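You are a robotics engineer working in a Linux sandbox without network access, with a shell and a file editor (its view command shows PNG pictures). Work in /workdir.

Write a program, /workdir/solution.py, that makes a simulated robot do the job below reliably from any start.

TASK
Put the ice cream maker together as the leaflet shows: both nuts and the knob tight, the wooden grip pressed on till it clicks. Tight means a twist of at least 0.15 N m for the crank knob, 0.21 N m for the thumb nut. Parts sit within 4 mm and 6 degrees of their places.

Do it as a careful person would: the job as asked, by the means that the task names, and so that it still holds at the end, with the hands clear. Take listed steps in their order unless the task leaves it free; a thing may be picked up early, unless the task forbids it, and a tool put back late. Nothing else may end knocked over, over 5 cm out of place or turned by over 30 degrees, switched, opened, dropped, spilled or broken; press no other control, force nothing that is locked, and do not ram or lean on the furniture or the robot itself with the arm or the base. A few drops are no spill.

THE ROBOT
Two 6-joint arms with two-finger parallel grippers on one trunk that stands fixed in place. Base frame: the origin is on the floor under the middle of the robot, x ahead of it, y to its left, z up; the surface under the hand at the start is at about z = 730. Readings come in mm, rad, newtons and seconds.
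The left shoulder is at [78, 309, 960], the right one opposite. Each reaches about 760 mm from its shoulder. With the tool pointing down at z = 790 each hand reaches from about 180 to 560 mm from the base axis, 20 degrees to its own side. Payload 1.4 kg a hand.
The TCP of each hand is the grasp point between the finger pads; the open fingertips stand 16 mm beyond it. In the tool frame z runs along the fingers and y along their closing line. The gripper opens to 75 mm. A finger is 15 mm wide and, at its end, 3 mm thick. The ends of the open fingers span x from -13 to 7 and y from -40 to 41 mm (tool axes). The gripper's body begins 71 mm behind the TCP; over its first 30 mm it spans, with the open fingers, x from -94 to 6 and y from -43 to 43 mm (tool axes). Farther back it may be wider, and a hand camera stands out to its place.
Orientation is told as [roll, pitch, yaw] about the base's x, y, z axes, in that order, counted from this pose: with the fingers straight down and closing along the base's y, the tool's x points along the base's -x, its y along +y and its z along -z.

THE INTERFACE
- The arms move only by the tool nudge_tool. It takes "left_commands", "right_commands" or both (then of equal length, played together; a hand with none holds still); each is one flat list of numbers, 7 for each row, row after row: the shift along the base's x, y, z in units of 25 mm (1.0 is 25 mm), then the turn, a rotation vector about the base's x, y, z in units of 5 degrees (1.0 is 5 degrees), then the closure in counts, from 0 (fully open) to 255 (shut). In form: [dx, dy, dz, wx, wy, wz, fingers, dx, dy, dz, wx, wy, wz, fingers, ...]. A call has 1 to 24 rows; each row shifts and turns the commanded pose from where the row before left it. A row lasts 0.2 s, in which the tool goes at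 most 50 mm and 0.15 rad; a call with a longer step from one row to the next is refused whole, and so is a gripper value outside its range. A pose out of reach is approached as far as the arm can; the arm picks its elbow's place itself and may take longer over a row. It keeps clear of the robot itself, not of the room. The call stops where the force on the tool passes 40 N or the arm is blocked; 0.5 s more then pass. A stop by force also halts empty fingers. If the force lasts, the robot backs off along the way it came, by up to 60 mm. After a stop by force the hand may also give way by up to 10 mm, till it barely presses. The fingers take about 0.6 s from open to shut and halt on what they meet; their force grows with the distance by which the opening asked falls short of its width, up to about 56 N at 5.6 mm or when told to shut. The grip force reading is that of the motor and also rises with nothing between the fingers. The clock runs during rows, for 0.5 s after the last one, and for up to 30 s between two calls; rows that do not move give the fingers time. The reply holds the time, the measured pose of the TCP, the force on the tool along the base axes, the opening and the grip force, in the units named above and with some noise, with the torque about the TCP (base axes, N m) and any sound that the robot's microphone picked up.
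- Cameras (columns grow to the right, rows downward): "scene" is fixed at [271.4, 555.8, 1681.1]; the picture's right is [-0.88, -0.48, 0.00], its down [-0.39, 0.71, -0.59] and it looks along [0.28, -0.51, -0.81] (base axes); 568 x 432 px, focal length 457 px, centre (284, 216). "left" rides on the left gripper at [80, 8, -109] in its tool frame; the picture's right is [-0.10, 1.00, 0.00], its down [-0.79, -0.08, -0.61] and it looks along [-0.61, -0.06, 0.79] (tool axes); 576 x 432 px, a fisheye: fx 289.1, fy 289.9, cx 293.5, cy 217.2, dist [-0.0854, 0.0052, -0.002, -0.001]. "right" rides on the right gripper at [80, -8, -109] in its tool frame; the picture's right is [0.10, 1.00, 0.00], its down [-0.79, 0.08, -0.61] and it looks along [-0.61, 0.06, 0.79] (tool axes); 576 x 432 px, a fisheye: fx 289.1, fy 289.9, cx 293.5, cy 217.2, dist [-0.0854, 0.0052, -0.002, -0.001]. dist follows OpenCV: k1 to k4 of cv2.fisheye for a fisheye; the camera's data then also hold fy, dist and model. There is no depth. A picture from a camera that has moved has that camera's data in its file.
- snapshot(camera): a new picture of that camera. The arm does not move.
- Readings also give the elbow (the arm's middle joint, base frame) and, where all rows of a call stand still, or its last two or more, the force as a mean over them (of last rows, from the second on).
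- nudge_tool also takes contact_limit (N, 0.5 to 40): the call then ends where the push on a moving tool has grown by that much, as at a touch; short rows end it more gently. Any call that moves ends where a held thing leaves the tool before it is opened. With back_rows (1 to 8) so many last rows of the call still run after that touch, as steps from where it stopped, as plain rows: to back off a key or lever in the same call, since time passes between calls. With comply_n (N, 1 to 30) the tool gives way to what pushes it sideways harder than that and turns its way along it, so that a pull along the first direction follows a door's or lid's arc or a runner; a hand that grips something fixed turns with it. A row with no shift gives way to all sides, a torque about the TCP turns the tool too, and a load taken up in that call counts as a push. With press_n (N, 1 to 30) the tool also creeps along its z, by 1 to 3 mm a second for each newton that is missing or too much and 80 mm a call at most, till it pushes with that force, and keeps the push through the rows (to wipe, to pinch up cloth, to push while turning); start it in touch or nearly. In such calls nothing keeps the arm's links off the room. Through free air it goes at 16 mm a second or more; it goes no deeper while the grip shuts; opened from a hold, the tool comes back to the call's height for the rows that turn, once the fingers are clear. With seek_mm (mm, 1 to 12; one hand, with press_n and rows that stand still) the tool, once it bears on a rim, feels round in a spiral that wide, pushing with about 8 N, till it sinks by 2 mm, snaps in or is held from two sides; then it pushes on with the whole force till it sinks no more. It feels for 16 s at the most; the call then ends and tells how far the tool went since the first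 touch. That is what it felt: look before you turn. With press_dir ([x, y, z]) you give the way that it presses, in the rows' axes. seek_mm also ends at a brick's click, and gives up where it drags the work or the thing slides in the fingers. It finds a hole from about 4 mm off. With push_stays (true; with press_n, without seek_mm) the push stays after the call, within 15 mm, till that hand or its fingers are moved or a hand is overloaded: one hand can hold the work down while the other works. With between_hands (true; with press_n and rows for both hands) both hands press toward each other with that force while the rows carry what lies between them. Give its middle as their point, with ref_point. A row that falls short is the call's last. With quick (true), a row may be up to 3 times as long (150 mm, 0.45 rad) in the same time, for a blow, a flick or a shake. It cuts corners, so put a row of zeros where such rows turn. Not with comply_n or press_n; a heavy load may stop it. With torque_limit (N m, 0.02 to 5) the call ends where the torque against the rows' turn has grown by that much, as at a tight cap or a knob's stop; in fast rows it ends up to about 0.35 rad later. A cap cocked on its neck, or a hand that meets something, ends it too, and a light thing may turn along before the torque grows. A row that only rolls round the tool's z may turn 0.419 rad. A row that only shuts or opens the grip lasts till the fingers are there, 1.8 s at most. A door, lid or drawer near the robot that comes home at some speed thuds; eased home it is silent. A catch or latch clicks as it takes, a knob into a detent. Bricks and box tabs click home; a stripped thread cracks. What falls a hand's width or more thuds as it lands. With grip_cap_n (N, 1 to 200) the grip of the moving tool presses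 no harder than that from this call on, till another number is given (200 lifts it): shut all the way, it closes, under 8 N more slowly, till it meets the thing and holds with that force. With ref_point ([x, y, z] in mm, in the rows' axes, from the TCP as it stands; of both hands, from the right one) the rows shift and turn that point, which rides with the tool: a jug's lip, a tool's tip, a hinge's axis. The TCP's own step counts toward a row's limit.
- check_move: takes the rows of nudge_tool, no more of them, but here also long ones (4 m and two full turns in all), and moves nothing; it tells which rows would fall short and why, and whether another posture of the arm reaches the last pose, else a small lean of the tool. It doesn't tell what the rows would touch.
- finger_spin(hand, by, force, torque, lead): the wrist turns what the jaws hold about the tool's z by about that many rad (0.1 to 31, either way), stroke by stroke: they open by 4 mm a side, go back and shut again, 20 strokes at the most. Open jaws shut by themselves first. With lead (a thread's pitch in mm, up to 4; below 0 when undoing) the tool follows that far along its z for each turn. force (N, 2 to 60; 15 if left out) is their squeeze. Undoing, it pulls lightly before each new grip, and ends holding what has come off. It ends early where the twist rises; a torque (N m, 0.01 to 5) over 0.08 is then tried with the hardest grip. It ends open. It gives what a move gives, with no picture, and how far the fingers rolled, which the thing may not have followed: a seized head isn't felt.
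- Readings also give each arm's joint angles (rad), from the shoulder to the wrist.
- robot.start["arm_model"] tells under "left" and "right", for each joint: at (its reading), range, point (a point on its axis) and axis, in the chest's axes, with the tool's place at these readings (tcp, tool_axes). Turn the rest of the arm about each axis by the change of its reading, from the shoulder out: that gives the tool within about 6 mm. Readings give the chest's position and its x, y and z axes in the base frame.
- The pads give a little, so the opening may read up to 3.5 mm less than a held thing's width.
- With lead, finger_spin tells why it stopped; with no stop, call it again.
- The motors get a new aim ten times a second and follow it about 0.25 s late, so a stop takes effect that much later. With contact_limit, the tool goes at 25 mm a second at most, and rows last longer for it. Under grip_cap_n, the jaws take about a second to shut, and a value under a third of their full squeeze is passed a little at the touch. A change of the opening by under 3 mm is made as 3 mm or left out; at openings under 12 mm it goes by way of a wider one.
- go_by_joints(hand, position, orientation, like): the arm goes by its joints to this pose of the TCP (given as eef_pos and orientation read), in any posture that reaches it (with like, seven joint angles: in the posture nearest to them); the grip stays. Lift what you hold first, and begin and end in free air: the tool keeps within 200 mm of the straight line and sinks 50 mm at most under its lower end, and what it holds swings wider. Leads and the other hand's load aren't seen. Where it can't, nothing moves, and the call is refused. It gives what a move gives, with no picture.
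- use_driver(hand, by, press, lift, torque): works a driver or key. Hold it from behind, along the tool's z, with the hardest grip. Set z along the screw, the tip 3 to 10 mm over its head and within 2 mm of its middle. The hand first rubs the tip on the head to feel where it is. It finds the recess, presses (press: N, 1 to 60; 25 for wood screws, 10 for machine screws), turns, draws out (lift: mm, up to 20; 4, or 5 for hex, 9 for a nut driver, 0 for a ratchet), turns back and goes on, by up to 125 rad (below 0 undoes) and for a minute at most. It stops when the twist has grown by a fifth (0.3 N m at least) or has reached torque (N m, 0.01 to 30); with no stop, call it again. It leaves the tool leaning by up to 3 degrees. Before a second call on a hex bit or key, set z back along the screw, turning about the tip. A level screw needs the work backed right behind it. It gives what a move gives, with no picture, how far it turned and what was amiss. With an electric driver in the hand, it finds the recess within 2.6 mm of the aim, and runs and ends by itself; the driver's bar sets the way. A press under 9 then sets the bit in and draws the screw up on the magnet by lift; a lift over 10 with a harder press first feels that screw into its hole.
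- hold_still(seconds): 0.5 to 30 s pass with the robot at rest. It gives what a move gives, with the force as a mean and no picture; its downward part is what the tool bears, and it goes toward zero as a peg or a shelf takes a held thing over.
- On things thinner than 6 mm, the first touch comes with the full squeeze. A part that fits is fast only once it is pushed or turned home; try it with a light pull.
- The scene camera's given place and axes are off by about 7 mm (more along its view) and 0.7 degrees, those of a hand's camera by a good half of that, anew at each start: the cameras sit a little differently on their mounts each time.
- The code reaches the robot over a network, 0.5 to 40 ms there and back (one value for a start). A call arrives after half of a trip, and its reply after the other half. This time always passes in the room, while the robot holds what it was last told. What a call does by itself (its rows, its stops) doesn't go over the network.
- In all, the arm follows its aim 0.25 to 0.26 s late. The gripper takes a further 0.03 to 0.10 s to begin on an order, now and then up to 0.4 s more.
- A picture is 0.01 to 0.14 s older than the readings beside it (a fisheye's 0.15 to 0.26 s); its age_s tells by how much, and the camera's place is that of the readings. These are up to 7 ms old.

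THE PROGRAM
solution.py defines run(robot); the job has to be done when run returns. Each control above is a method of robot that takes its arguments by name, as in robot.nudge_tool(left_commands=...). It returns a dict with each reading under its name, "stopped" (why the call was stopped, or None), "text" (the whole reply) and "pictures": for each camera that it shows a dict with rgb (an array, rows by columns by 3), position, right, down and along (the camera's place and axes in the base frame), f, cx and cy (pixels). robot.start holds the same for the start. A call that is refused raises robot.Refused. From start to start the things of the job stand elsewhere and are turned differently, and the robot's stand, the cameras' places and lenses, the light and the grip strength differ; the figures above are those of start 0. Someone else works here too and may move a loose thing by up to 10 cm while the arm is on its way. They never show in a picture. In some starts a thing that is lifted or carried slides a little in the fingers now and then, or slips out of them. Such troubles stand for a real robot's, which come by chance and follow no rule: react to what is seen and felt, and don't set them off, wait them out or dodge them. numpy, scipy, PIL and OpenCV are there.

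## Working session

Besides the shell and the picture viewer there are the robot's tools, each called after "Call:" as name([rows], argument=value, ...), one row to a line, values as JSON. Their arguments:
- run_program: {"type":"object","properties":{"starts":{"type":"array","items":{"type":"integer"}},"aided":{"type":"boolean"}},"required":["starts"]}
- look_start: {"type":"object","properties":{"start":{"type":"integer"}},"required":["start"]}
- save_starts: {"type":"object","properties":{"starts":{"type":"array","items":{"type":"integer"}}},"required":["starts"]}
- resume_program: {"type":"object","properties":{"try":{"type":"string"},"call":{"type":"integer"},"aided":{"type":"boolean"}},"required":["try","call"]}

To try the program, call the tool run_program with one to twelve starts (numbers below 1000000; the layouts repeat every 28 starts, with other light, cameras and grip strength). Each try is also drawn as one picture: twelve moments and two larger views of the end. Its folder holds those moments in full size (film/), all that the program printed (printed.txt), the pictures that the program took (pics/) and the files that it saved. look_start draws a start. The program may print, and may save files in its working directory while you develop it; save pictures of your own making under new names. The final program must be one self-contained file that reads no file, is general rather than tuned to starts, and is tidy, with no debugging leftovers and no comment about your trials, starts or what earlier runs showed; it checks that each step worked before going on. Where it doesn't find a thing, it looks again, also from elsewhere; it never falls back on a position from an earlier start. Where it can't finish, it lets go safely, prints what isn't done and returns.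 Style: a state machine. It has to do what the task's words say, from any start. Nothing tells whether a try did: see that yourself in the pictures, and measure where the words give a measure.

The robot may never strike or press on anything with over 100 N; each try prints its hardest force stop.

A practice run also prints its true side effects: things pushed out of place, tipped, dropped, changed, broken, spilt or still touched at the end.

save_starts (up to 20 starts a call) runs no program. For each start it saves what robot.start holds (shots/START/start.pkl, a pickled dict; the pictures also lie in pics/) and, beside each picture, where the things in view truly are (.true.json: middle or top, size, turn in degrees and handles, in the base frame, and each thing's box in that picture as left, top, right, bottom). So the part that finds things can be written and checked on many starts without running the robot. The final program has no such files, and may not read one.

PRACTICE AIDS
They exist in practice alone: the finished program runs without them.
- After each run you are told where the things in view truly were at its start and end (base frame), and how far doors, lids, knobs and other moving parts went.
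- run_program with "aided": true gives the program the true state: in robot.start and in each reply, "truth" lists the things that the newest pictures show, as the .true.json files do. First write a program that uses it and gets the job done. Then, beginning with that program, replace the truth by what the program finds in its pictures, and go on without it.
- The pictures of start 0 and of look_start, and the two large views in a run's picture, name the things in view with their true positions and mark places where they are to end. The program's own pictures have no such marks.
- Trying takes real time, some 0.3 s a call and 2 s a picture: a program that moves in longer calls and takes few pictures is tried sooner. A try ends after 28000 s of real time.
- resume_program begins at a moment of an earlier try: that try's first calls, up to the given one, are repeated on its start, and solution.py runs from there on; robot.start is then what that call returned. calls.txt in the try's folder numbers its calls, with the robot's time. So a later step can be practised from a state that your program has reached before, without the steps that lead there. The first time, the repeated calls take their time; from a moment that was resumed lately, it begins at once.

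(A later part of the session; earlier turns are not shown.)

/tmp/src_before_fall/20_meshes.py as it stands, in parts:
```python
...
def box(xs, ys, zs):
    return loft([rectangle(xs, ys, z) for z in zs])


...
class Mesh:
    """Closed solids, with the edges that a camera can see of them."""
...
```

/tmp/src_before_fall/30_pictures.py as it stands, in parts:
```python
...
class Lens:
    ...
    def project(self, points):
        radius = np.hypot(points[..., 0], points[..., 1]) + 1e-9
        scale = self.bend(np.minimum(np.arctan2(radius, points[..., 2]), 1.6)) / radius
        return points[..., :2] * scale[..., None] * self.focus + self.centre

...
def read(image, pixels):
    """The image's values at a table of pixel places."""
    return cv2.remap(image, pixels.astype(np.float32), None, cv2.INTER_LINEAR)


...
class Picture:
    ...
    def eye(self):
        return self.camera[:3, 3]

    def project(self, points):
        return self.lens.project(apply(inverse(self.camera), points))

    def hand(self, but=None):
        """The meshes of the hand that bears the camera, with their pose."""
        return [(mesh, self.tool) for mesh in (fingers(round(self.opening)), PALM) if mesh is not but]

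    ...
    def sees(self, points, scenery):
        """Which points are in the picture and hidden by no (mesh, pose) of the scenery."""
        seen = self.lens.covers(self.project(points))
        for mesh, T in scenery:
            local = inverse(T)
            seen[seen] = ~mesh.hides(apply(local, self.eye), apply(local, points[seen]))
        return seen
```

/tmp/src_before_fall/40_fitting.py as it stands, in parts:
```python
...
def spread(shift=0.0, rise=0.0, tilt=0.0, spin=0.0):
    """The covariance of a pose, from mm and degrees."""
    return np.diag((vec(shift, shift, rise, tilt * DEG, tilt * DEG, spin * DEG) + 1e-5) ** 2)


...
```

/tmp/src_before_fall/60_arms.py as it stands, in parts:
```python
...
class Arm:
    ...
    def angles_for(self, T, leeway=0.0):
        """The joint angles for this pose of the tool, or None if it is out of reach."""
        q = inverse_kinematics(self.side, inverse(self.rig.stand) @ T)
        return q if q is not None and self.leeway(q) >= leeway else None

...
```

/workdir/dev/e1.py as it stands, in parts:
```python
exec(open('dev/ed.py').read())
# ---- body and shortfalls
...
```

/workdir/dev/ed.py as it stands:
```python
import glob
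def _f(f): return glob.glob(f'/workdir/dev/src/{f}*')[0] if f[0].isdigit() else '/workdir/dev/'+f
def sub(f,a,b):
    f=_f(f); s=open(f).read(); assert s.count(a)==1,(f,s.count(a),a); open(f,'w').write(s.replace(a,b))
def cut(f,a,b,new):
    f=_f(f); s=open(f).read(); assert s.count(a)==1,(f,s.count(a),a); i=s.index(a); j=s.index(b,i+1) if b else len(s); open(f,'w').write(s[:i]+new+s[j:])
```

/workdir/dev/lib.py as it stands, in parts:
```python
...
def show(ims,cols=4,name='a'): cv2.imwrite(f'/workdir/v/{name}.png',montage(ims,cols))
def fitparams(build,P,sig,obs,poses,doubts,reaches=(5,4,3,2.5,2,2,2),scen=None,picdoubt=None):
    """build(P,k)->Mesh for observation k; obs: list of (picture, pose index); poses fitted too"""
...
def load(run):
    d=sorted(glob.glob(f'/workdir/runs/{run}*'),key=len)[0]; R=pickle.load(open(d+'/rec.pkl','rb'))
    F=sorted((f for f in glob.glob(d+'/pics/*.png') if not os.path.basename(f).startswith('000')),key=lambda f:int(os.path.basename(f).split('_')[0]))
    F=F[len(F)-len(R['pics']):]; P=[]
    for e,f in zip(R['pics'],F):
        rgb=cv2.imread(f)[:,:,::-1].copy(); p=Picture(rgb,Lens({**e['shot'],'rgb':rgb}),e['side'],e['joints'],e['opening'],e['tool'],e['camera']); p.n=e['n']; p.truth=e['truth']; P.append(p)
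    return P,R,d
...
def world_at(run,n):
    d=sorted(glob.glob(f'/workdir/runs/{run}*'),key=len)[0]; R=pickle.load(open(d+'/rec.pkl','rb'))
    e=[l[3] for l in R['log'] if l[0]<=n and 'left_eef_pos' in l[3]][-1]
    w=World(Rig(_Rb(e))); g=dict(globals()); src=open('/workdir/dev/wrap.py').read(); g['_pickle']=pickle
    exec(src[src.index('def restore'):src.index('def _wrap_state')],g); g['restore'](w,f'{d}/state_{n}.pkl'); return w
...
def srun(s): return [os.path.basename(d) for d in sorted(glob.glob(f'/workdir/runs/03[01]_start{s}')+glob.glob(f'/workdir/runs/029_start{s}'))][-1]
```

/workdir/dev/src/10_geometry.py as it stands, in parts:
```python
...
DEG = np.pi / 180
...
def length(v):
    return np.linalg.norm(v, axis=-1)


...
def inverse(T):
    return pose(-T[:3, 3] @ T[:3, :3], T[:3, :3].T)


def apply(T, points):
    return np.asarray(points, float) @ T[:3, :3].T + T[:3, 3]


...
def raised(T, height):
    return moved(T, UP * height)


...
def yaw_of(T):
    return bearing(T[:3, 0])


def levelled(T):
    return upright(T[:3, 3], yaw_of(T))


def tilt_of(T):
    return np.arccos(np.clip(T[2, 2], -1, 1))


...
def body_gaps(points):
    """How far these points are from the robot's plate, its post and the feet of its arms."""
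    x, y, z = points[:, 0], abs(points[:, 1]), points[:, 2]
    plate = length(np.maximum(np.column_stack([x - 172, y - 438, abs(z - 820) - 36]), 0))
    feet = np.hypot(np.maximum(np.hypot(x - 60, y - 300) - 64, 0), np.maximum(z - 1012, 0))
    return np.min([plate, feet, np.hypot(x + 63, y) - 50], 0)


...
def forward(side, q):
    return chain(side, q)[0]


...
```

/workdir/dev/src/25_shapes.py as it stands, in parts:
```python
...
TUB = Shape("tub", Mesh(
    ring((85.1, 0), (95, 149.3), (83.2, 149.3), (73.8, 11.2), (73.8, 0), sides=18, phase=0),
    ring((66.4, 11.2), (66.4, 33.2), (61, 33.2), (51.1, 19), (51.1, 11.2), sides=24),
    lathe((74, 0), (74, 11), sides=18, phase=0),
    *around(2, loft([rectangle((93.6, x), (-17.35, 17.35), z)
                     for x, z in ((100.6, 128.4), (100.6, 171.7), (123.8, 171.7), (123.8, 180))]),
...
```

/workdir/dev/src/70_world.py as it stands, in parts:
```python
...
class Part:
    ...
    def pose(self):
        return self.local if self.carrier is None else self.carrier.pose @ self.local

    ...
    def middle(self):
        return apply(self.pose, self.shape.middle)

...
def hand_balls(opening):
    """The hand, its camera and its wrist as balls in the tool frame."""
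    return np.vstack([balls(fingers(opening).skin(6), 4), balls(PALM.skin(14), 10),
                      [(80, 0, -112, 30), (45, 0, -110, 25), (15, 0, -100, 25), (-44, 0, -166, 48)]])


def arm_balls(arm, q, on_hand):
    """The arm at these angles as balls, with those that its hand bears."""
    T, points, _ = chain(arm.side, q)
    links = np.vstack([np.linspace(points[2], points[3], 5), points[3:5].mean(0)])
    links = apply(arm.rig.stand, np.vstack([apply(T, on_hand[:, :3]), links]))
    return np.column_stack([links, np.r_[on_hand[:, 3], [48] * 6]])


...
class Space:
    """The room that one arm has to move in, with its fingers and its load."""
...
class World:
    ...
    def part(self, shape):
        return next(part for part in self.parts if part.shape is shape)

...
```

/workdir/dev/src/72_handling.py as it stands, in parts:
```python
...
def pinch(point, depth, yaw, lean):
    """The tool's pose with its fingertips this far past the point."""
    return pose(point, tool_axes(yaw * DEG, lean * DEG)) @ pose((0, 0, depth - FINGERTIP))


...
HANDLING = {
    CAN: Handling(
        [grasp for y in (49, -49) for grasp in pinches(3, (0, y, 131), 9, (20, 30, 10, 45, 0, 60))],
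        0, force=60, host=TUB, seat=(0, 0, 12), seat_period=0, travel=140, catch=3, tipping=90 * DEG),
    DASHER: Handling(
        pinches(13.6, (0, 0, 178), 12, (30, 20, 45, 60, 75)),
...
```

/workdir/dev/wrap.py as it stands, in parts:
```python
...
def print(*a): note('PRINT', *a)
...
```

View /workdir/shots/14/pics/000_scene.png

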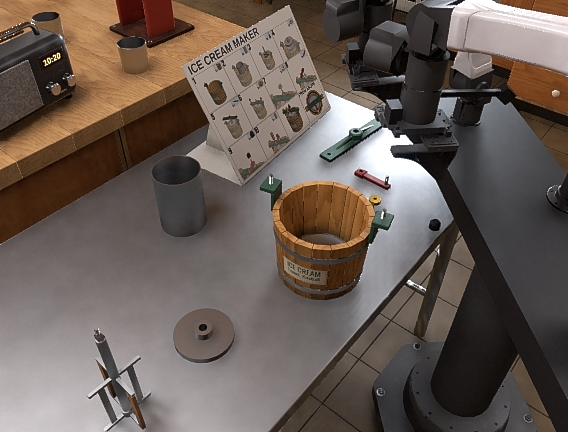

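```bash
cd /workdir && cat > dev/p3.py <<'E'
exec(open('/workdir/dev/lib.py').read())
ims=[]
for s in (14,4):
    c=json.load(open(f'shots/{s}/pics/000_scene.json')); im=cv2.imread(f'shots/{s}/pics/000_scene.png'); im=(255*(im/255)**0.55).astype(np.uint8); im=cv2.resize(im,None,fx=2,fy=2,interpolation=cv2.INTER_CUBIC)
    def px(P):
        d=np.array(P,float)-c['position']; z=d@c['along']; return np.int32(2*np.c_[c['cx']+c['f']*(d@c['right'])/z,c['cy']+c['f']*(d@c['down'])/z])
    for x,z,col in ((172,856,(0,0,255)),(172,784,(255,0,255)),(130,856,(0,255,0)),(100,880,(255,255,0))): cv2.polylines(im,[px([(-100,-438,z),(x,-438,z),(x,438,z),(-100,438,z)])],False,col,1)
    ims.append(im[:,560:])
show(ims,2)
B=pickle.load(open('dev/body.pkl','rb'))
class A: pass
rows=[]
for s,Q,k,d in B:
    if k<len(Q) and k>0:
        a=A(); a.side=s; a.rig=A(); a.rig.stand=pose()
        g=[]
        for q in (Q[k-1],Q[k]):
            b=arm_balls(a,q,hand_balls(75)); gg=body_gaps(b[:,:3])-b[:,3]; i=gg.argmin(); g.append(gg[i])
        T=forward(s,Q[k])
        if T[2,3]<800: rows.append((round(abs(T[1,3])),round(T[0,3]),round(T[2,3]),round(180-tilt_of(T)/DEG),round(g[0]),round(g[1]),d,b[i].round().tolist()))
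for r in sorted(rows): print(r)
E
python3 dev/p3.py
```

```text
(2, 250, 745, 0, -16, -29, 8.0, [171.0, 8.0, 857.0, 30.0])
(10, 175, 760, 0, -19, -21, 16.0, [161.0, 5.0, 860.0, 25.0])
(11, 235, 745, 0, -23, -29, 18.0, [163.0, 46.0, 857.0, 30.0])
(18, 295, 790, 40, -11, -25, 13.0, [177.0, -45.0, 856.0, 30.0])
(24, 280, 745, 20, -8, -21, 9.0, [181.0, -13.0, 833.0, 30.0])
(29, 250, 745, 0, -15, -29, 6.0, [172.0, 13.0, 857.0, 30.0])
(38, 160, 760, 0, -21, -21, 16.0, [145.0, 39.0, 860.0, 25.0])
(39, 190, 760, 0, -14, -19, 7.0, [176.0, -33.0, 860.0, 25.0])
(40, 220, 745, 0, -8, -10, 8.0, [161.0, 136.0, 825.0, 10.0])
(41, 265, 790, 0, -10, -10, 7.0, [168.0, 78.0, 848.0, 10.0])
(42, 220, 790, 20, -18, -18, 10.0, [163.0, 56.0, 868.0, 30.0])
(45, 295, 790, 40, -5, -18, 6.0, [184.0, 20.0, 839.0, 30.0])
(47, 280, 745, 20, -5, -18, 4.0, [184.0, -2.0, 831.0, 30.0])
(49, 265, 745, 20, -10, -10, 7.0, [155.0, -84.0, 821.0, 10.0])
(72, 220, 760, 0, -8, -10, 7.0, [167.0, -27.0, 840.0, 10.0])
(85, 175, 790, 0, -10, -10, 12.0, [170.0, -33.0, 848.0, 10.0])
(87, 235, 760, 0, -10, -10, 8.0, [172.0, 169.0, 838.0, 10.0])
(88, 235, 760, 20, -6, -10, 5.0, [172.0, -29.0, 845.0, 10.0])
(90, 250, 760, 0, -10, -10, 17.0, [159.0, -39.0, 838.0, 10.0])
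(91, 205, 760, 0, -14, -14, 8.0, [150.0, 150.0, 872.0, 30.0])
(91, 265, 760, 20, -12, -25, 13.0, [174.0, -71.0, 861.0, 30.0])
(93, 220, 760, 0, -7, -10, 7.0, [169.0, 193.0, 840.0, 10.0])
(102, 295, 745, 70, -2, -12, 5.0, [208.0, 96.0, 856.0, 48.0])
(106, 265, 745, 0, -7, -10, 5.0, [159.0, -68.0, 825.0, 10.0])
(111, 265, 760, 20, -19, -30, 18.0, [169.0, 84.0, 855.0, 30.0])
(119, 265, 745, 0, -10, -10, 9.0, [154.0, 99.0, 825.0, 10.0])
(127, 280, 745, 20, -13, -26, 14.0, [176.0, 167.0, 825.0, 30.0])
(139, 220, 745, 0, -7, -10, 8.0, [167.0, -39.0, 825.0, 10.0])
(145, 220, 790, 0, -6, -10, 8.0, [167.0, 102.0, 855.0, 10.0])
(145, 220, 790, 0, -2, -10, 7.0, [169.0, 181.0, 848.0, 10.0])
(146, 175, 760, 0, -20, -21, 15.0, [161.0, 152.0, 860.0, 25.0])
(146, 235, 745, 0, -4, -10, 5.0, [159.0, -63.0, 825.0, 10.0])
(170, 250, 745, 0, -17, -29, 8.0, [170.0, 168.0, 857.0, 30.0])
(199, 160, 760, 0, -21, -21, 15.0, [145.0, 197.0, 860.0, 25.0])
(207, 250, 760, 0, -9, -10, 7.0, [157.0, 145.0, 840.0, 10.0])
(212, 265, 745, 70, -7, -17, 14.0, [202.0, 8.0, 864.0, 48.0])
(212, 325, 790, 70, -4, -11, 10.0, [193.0, 33.0, 887.0, 48.0])
(220, 280, 760, 40, -10, -24, 10.0, [178.0, -146.0, 815.0, 30.0])
(224, 250, 760, 20, -10, -10, 15.0, [162.0, 265.0, 847.0, 10.0])
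(382, 205, 790, 0, 0, -10, 5.0, [171.0, -435.0, 852.0, 10.0])
(484, 160, 760, 0, -10, -10, 13.0, [171.0, 422.0, 822.0, 10.0])
(490, 280, 760, 20, -3, -16, 6.0, [186.0, 427.0, 838.0, 30.0])
(493, 160, 790, 0, -10, -10, 17.0, [167.0, 431.0, 852.0, 10.0])
```

View /workdir/v/a.png

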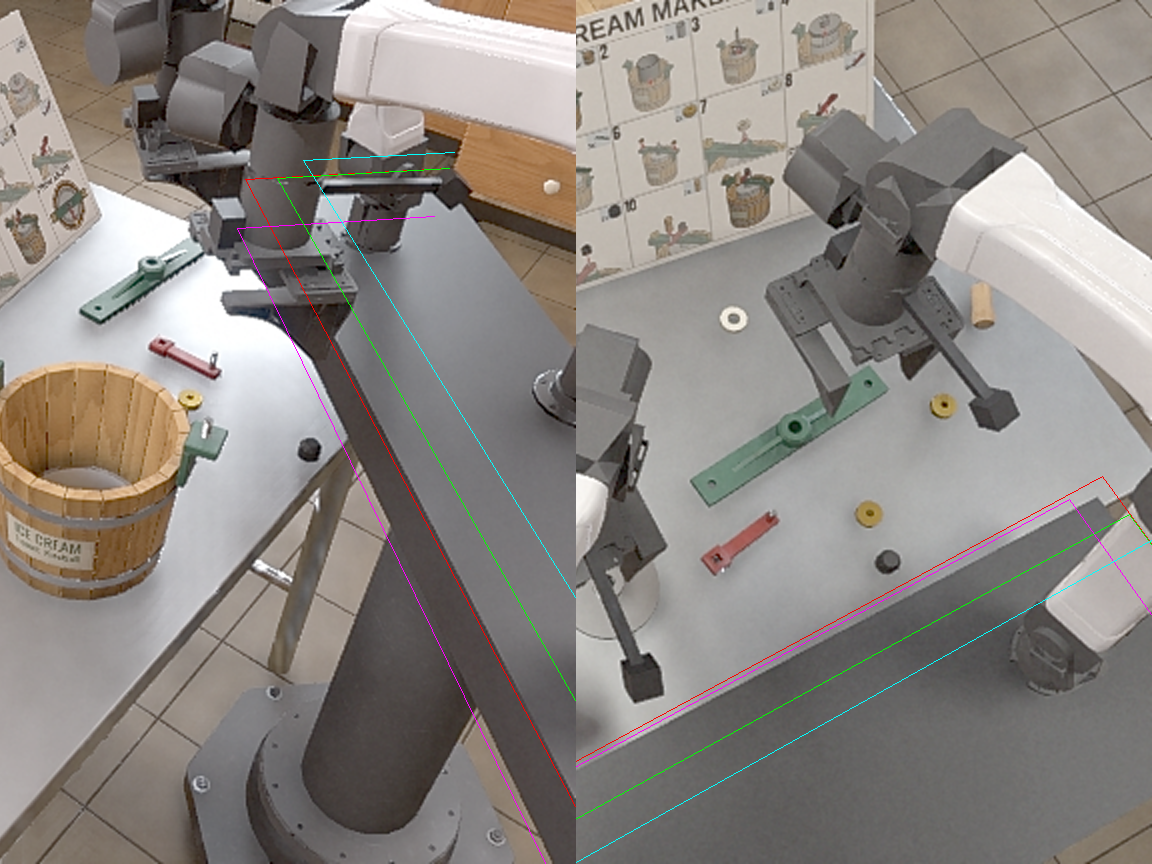

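```bash
cd /workdir && cat > dev/p4.py <<'E'
exec(open('/workdir/dev/lib.py').read())
ims=[]; pts=np.array([(155,y,z) for y in range(-430,431,40) for z in (790,860)],float)
for run in ('037_start3','037_start7'):
    P,R,d=load(run); w=world_at(run,65); S=inverse(w.rig.stand)
    sc=[(p.sees(apply(w.rig.stand,pts),p.hand()).sum(),k) for k,p in enumerate(P) if k>=20]
    print(sorted(sc)[::-1][:8])
    last=[]
    for n,k in sorted(sc)[::-1]:
        p=P[k]
        if any(length(p.eye-e)<80 for e in last): continue
        last.append(p.eye); im=(255*(p.rgb[:,:,::-1]/255)**0.5).astype(np.uint8)
        for x,z,col in ((172,856,(0,0,255)),(172,784,(255,0,255)),(150,860,(0,255,0))):
            L=np.vstack([np.linspace((-100,-438,z),(x,-438,z),20),np.linspace((x,-438,z),(x,438,z),60),np.linspace((x,438,z),(-100,438,z),20)])
            for u in p.project(apply(w.rig.stand,L)): cv2.circle(im,tuple(np.int32(u)),1,col,-1)
        cv2.putText(im,f'{run} {p.n} {p.eye.round()}',(3,14),0,0.45,(0,255,255),1); ims.append(im)
        if len(last)==2: break
show(ims,2)
E
python3 dev/p4.py
```

```text
Traceback (most recent call last):
  File "/workdir/dev/p4.py", line 4, in <module>
    P,R,d=load(run); w=world_at(run,65); S=inverse(w.rig.stand)
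                       ~~~~~~~~^^^^^^^^
  File "<string>", line 129, in world_at
  File "<string>", line 2, in restore
FileNotFoundError: [Errno 2] No such file or directory: '/workdir/runs/037_start3/state_65.pkl'
```

View /workdir/v/a.png

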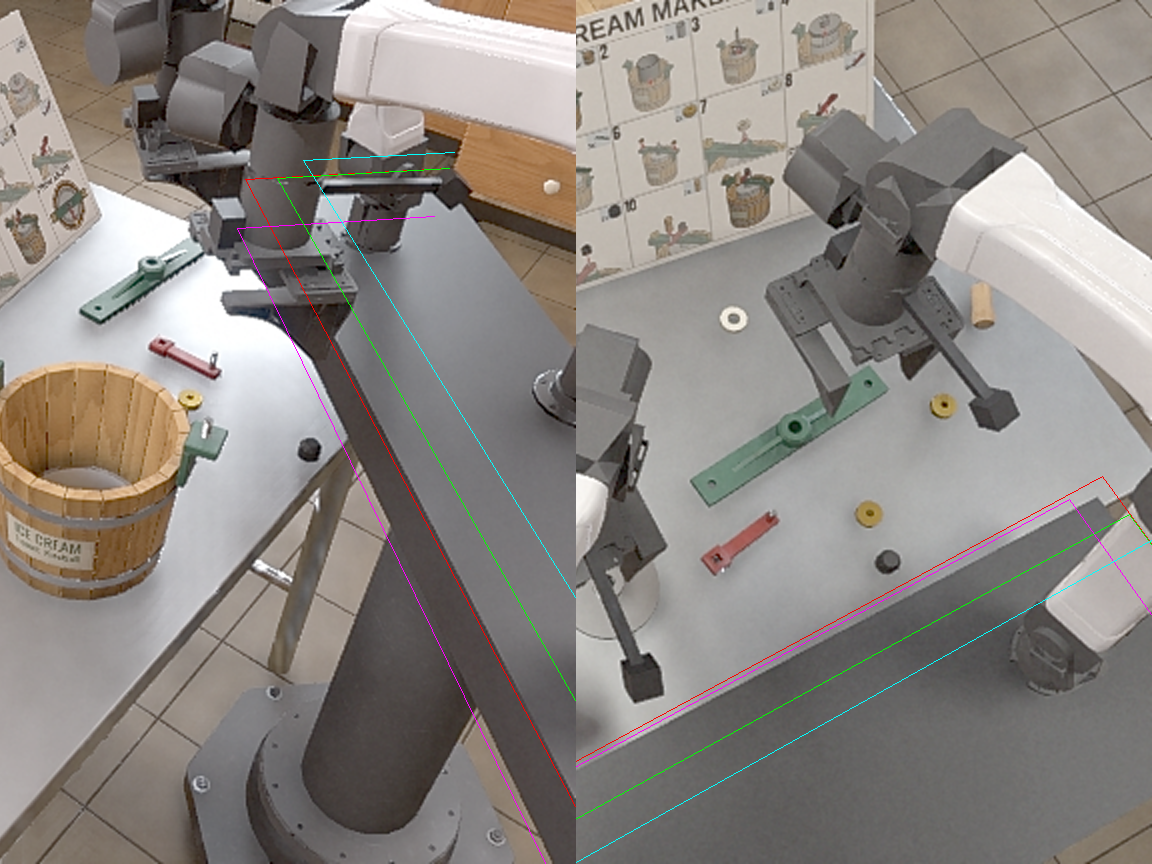

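```bash
cd /workdir && cat >> dev/lib.py <<'E'
def states(run):
    d=sorted(glob.glob(f'/workdir/runs/{run}*'),key=len)[0]; return sorted(int(f.split('_')[-1][:-4]) for f in glob.glob(d+'/state_*.pkl'))
E
sed -i 's/world_at(run,65)/world_at(run,states(run)[0])/' dev/p4.py && python3 dev/p4.py
```

```text
[(np.int64(39), 110), (np.int64(28), 54), (np.int64(28), 53), (np.int64(24), 160), (np.int64(23), 159), (np.int64(23), 152), (np.int64(23), 151), (np.int64(20), 109)]
[(np.int64(33), 50), (np.int64(33), 49), (np.int64(28), 164), (np.int64(28), 163), (np.int64(28), 130), (np.int64(28), 129), (np.int64(28), 128), (np.int64(27), 55)]
```

View /workdir/v/a.png

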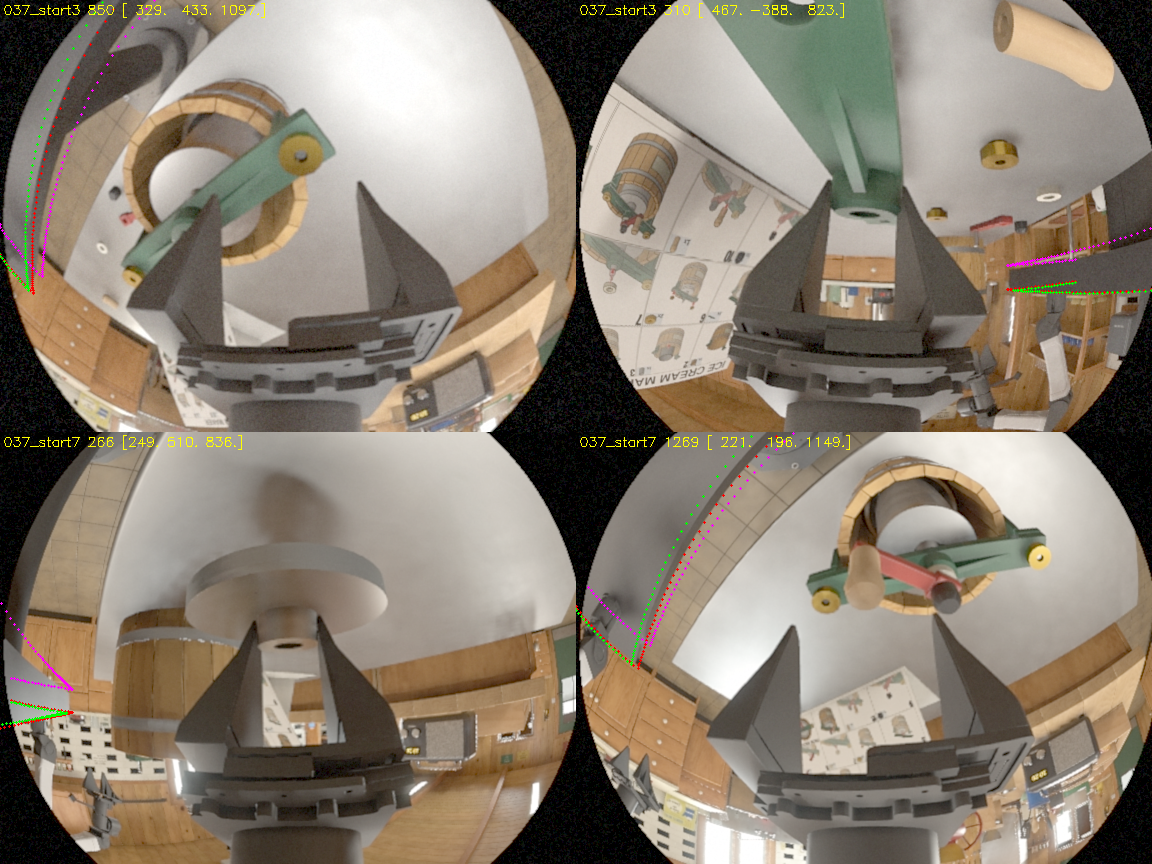

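```bash
cd /workdir && cat > dev/p4.py <<'E'
exec(open('/workdir/dev/lib.py').read())
pts=np.array([(155,y,z) for y in range(-430,431,40) for z in (790,860)],float)
for run in ('037_start3','037_start7','037_start10'):
    P,R,d=load(run); w=world_at(run,states(run)[0]); last=[]; obs=[]
    sc=[(p.sees(apply(w.rig.stand,pts),p.hand()).sum(),k) for k,p in enumerate(P) if k>=20]
    for n,k in sorted(sc)[::-1]:
        p=P[k]
        if n<10 or any(length(p.eye-e)<40 for e in last): continue
        last.append(p.eye); obs.append((p,0))
    build=lambda P:Mesh(box((-100,P['x']),(-P['y'],P['y']),(P['lo'],P['hi'])))
    print(len(obs),end=' '); fitparams(build,dict(x=160,y=425,lo=790,hi=850),dict(x=20,y=20,lo=20,hi=20),obs,[w.rig.stand],[spread(.5,.5,.05,.05)],reaches=(9,7,5,4,3,2.5,2,2))
E
python3 dev/p4.py
```

```text
16 support 0.36 x=159.99(0.75) y=431.28(0.60) lo=795.29(0.54) hi=856.47(0.54)
16 support 0.54 x=155.02(0.79) y=434.84(0.49) lo=792.86(0.53) hi=854.46(0.54)
27 support 0.53 x=146.01(0.40) y=431.69(0.17) lo=794.62(0.51) hi=858.55(0.51)
```

```bash
cd /workdir && python3 - <<'E'
exec(open('dev/ed.py').read())
sub('10','np.column_stack([x - 172, y - 438, abs(z - 820) - 36])','np.column_stack([x - 160, y - 433, abs(z - 826) - 32])')
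E
cat > dev/p2.py <<'E'
exec(open('/workdir/dev/lib.py').read())
for s in range(28):
    w=world_at(srun(s),65); print(s,[(p.shape.name,p.middle[:2].round().astype(int).tolist()) for p in w.parts if p.middle[0]<250],end='; ')
print()
for s,at in ((4,(198,-265)),(14,(162,-76)),(19,(220,197))):
    w=world_at(srun(s),65); p=min(w.parts,key=lambda p:length(p.middle[:2]-at)); h=HANDLING[p.shape]; g=h.grasps[0]
    for arm in w.rig.arms:
        sp=Space(arm,w.part(TUB).skin+(0,0,2000),g.width+16); out=[]
        for lean in (-40,-35,-30,-20,0,20,30,40,45):
            best=(-99,0)
            for yaw in range(0,360,5):
                tool=levelled(p.pose)@pinch((0,0,9),6.5-abs(lean)/20,yaw,lean); tool=pose(tool[:3,3],tool[:3,:3])
                Q=[arm.angles_for(T,2*DEG) for T in (raised(tool,4),raised(tool,12))]
                if any(q is None for q in Q): continue
                b=[arm_balls(arm,q,sp.on_hand) for q in Q]; gaps=[(body_gaps(apply(inverse(w.rig.stand),x[:,:3]))-x[:,3]) for x in b]; 
                best=max(best,(round(min(x.min() for x in gaps)),round((yaw+yaw_of(p.pose)/DEG)%360),b[0][gaps[0].argmin()][3]))
            out.append((lean,*best))
        print(s,arm.name,out)
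E
python3 dev/p2.py | sed 's/np.float64//g'
```

```text
0 []; 1 []; 2 []; 3 []; 4 [('can', [235, 163]), ('knob', [198, -265])]; 5 [('bushing', [248, 99])]; 6 []; 7 []; 8 []; 9 [('knob', [240, 24])]; 10 []; 11 []; 12 []; 13 []; 14 [('knob', [162, -76])]; 15 []; 16 [('knob', [244, -162])]; 17 []; 18 []; 19 [('thumb nut', [220, 197])]; 20 []; 21 []; 22 []; 23 []; 24 []; 25 []; 26 []; 27 []; 
4 left [(-40, 27, 40, (10.0)), (-35, 22, 40, (10.0)), (-30, 16, 40, (30.0)), (-20, 1, 45, (30.0)), (0, -99, 0), (20, -99, 0), (30, -10, 275, (10.0)), (40, -10, 275, (10.0)), (45, -10, 280, (10.0))]
4 right [(-40, 36, 360, (30.0)), (-35, 25, 360, (30.0)), (-30, 16, 320, (30.0)), (-20, 1, 315, (30.0)), (0, -99, 0), (20, -99, 0), (30, -99, 0), (40, -99, 0), (45, -99, 0)]
14 left [(-40, 11, 360, (30.0)), (-35, 7, 360, (30.0)), (-30, 5, 360, (25.0)), (-20, -8, 360, (25.0)), (0, -10, 220, (10.0)), (20, -10, 255, (10.0)), (30, -10, 260, (10.0)), (40, -10, 260, (10.0)), (45, -10, 260, (10.0))]
14 right [(-40, 11, 360, (30.0)), (-35, 7, 360, (30.0)), (-30, 5, 360, (25.0)), (-20, -8, 360, (25.0)), (0, -10, 190, (10.0)), (20, -10, 175, (10.0)), (30, -10, 165, (10.0)), (40, -10, 155, (10.0)), (45, -10, 150, (10.0))]
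19 left [(-40, 56, 359, (30.0)), (-35, 45, 359, (30.0)), (-30, 35, 324, (30.0)), (-20, 20, 309, (10.0)), (0, -4, 294, (10.0)), (20, -99, 0), (30, -10, 229, (10.0)), (40, -8, 239, (10.0)), (45, -4, 244, (10.0))]
19 right [(-40, 54, 329, (30.0)), (-35, 44, 334, (30.0)), (-30, 35, 324, (30.0)), (-20, 20, 309, (10.0)), (0, -10, 189, (10.0)), (20, -10, 169, (10.0)), (30, -10, 159, (10.0)), (40, 1, 154, (10.0)), (45, 10, 154, (10.0))]
```

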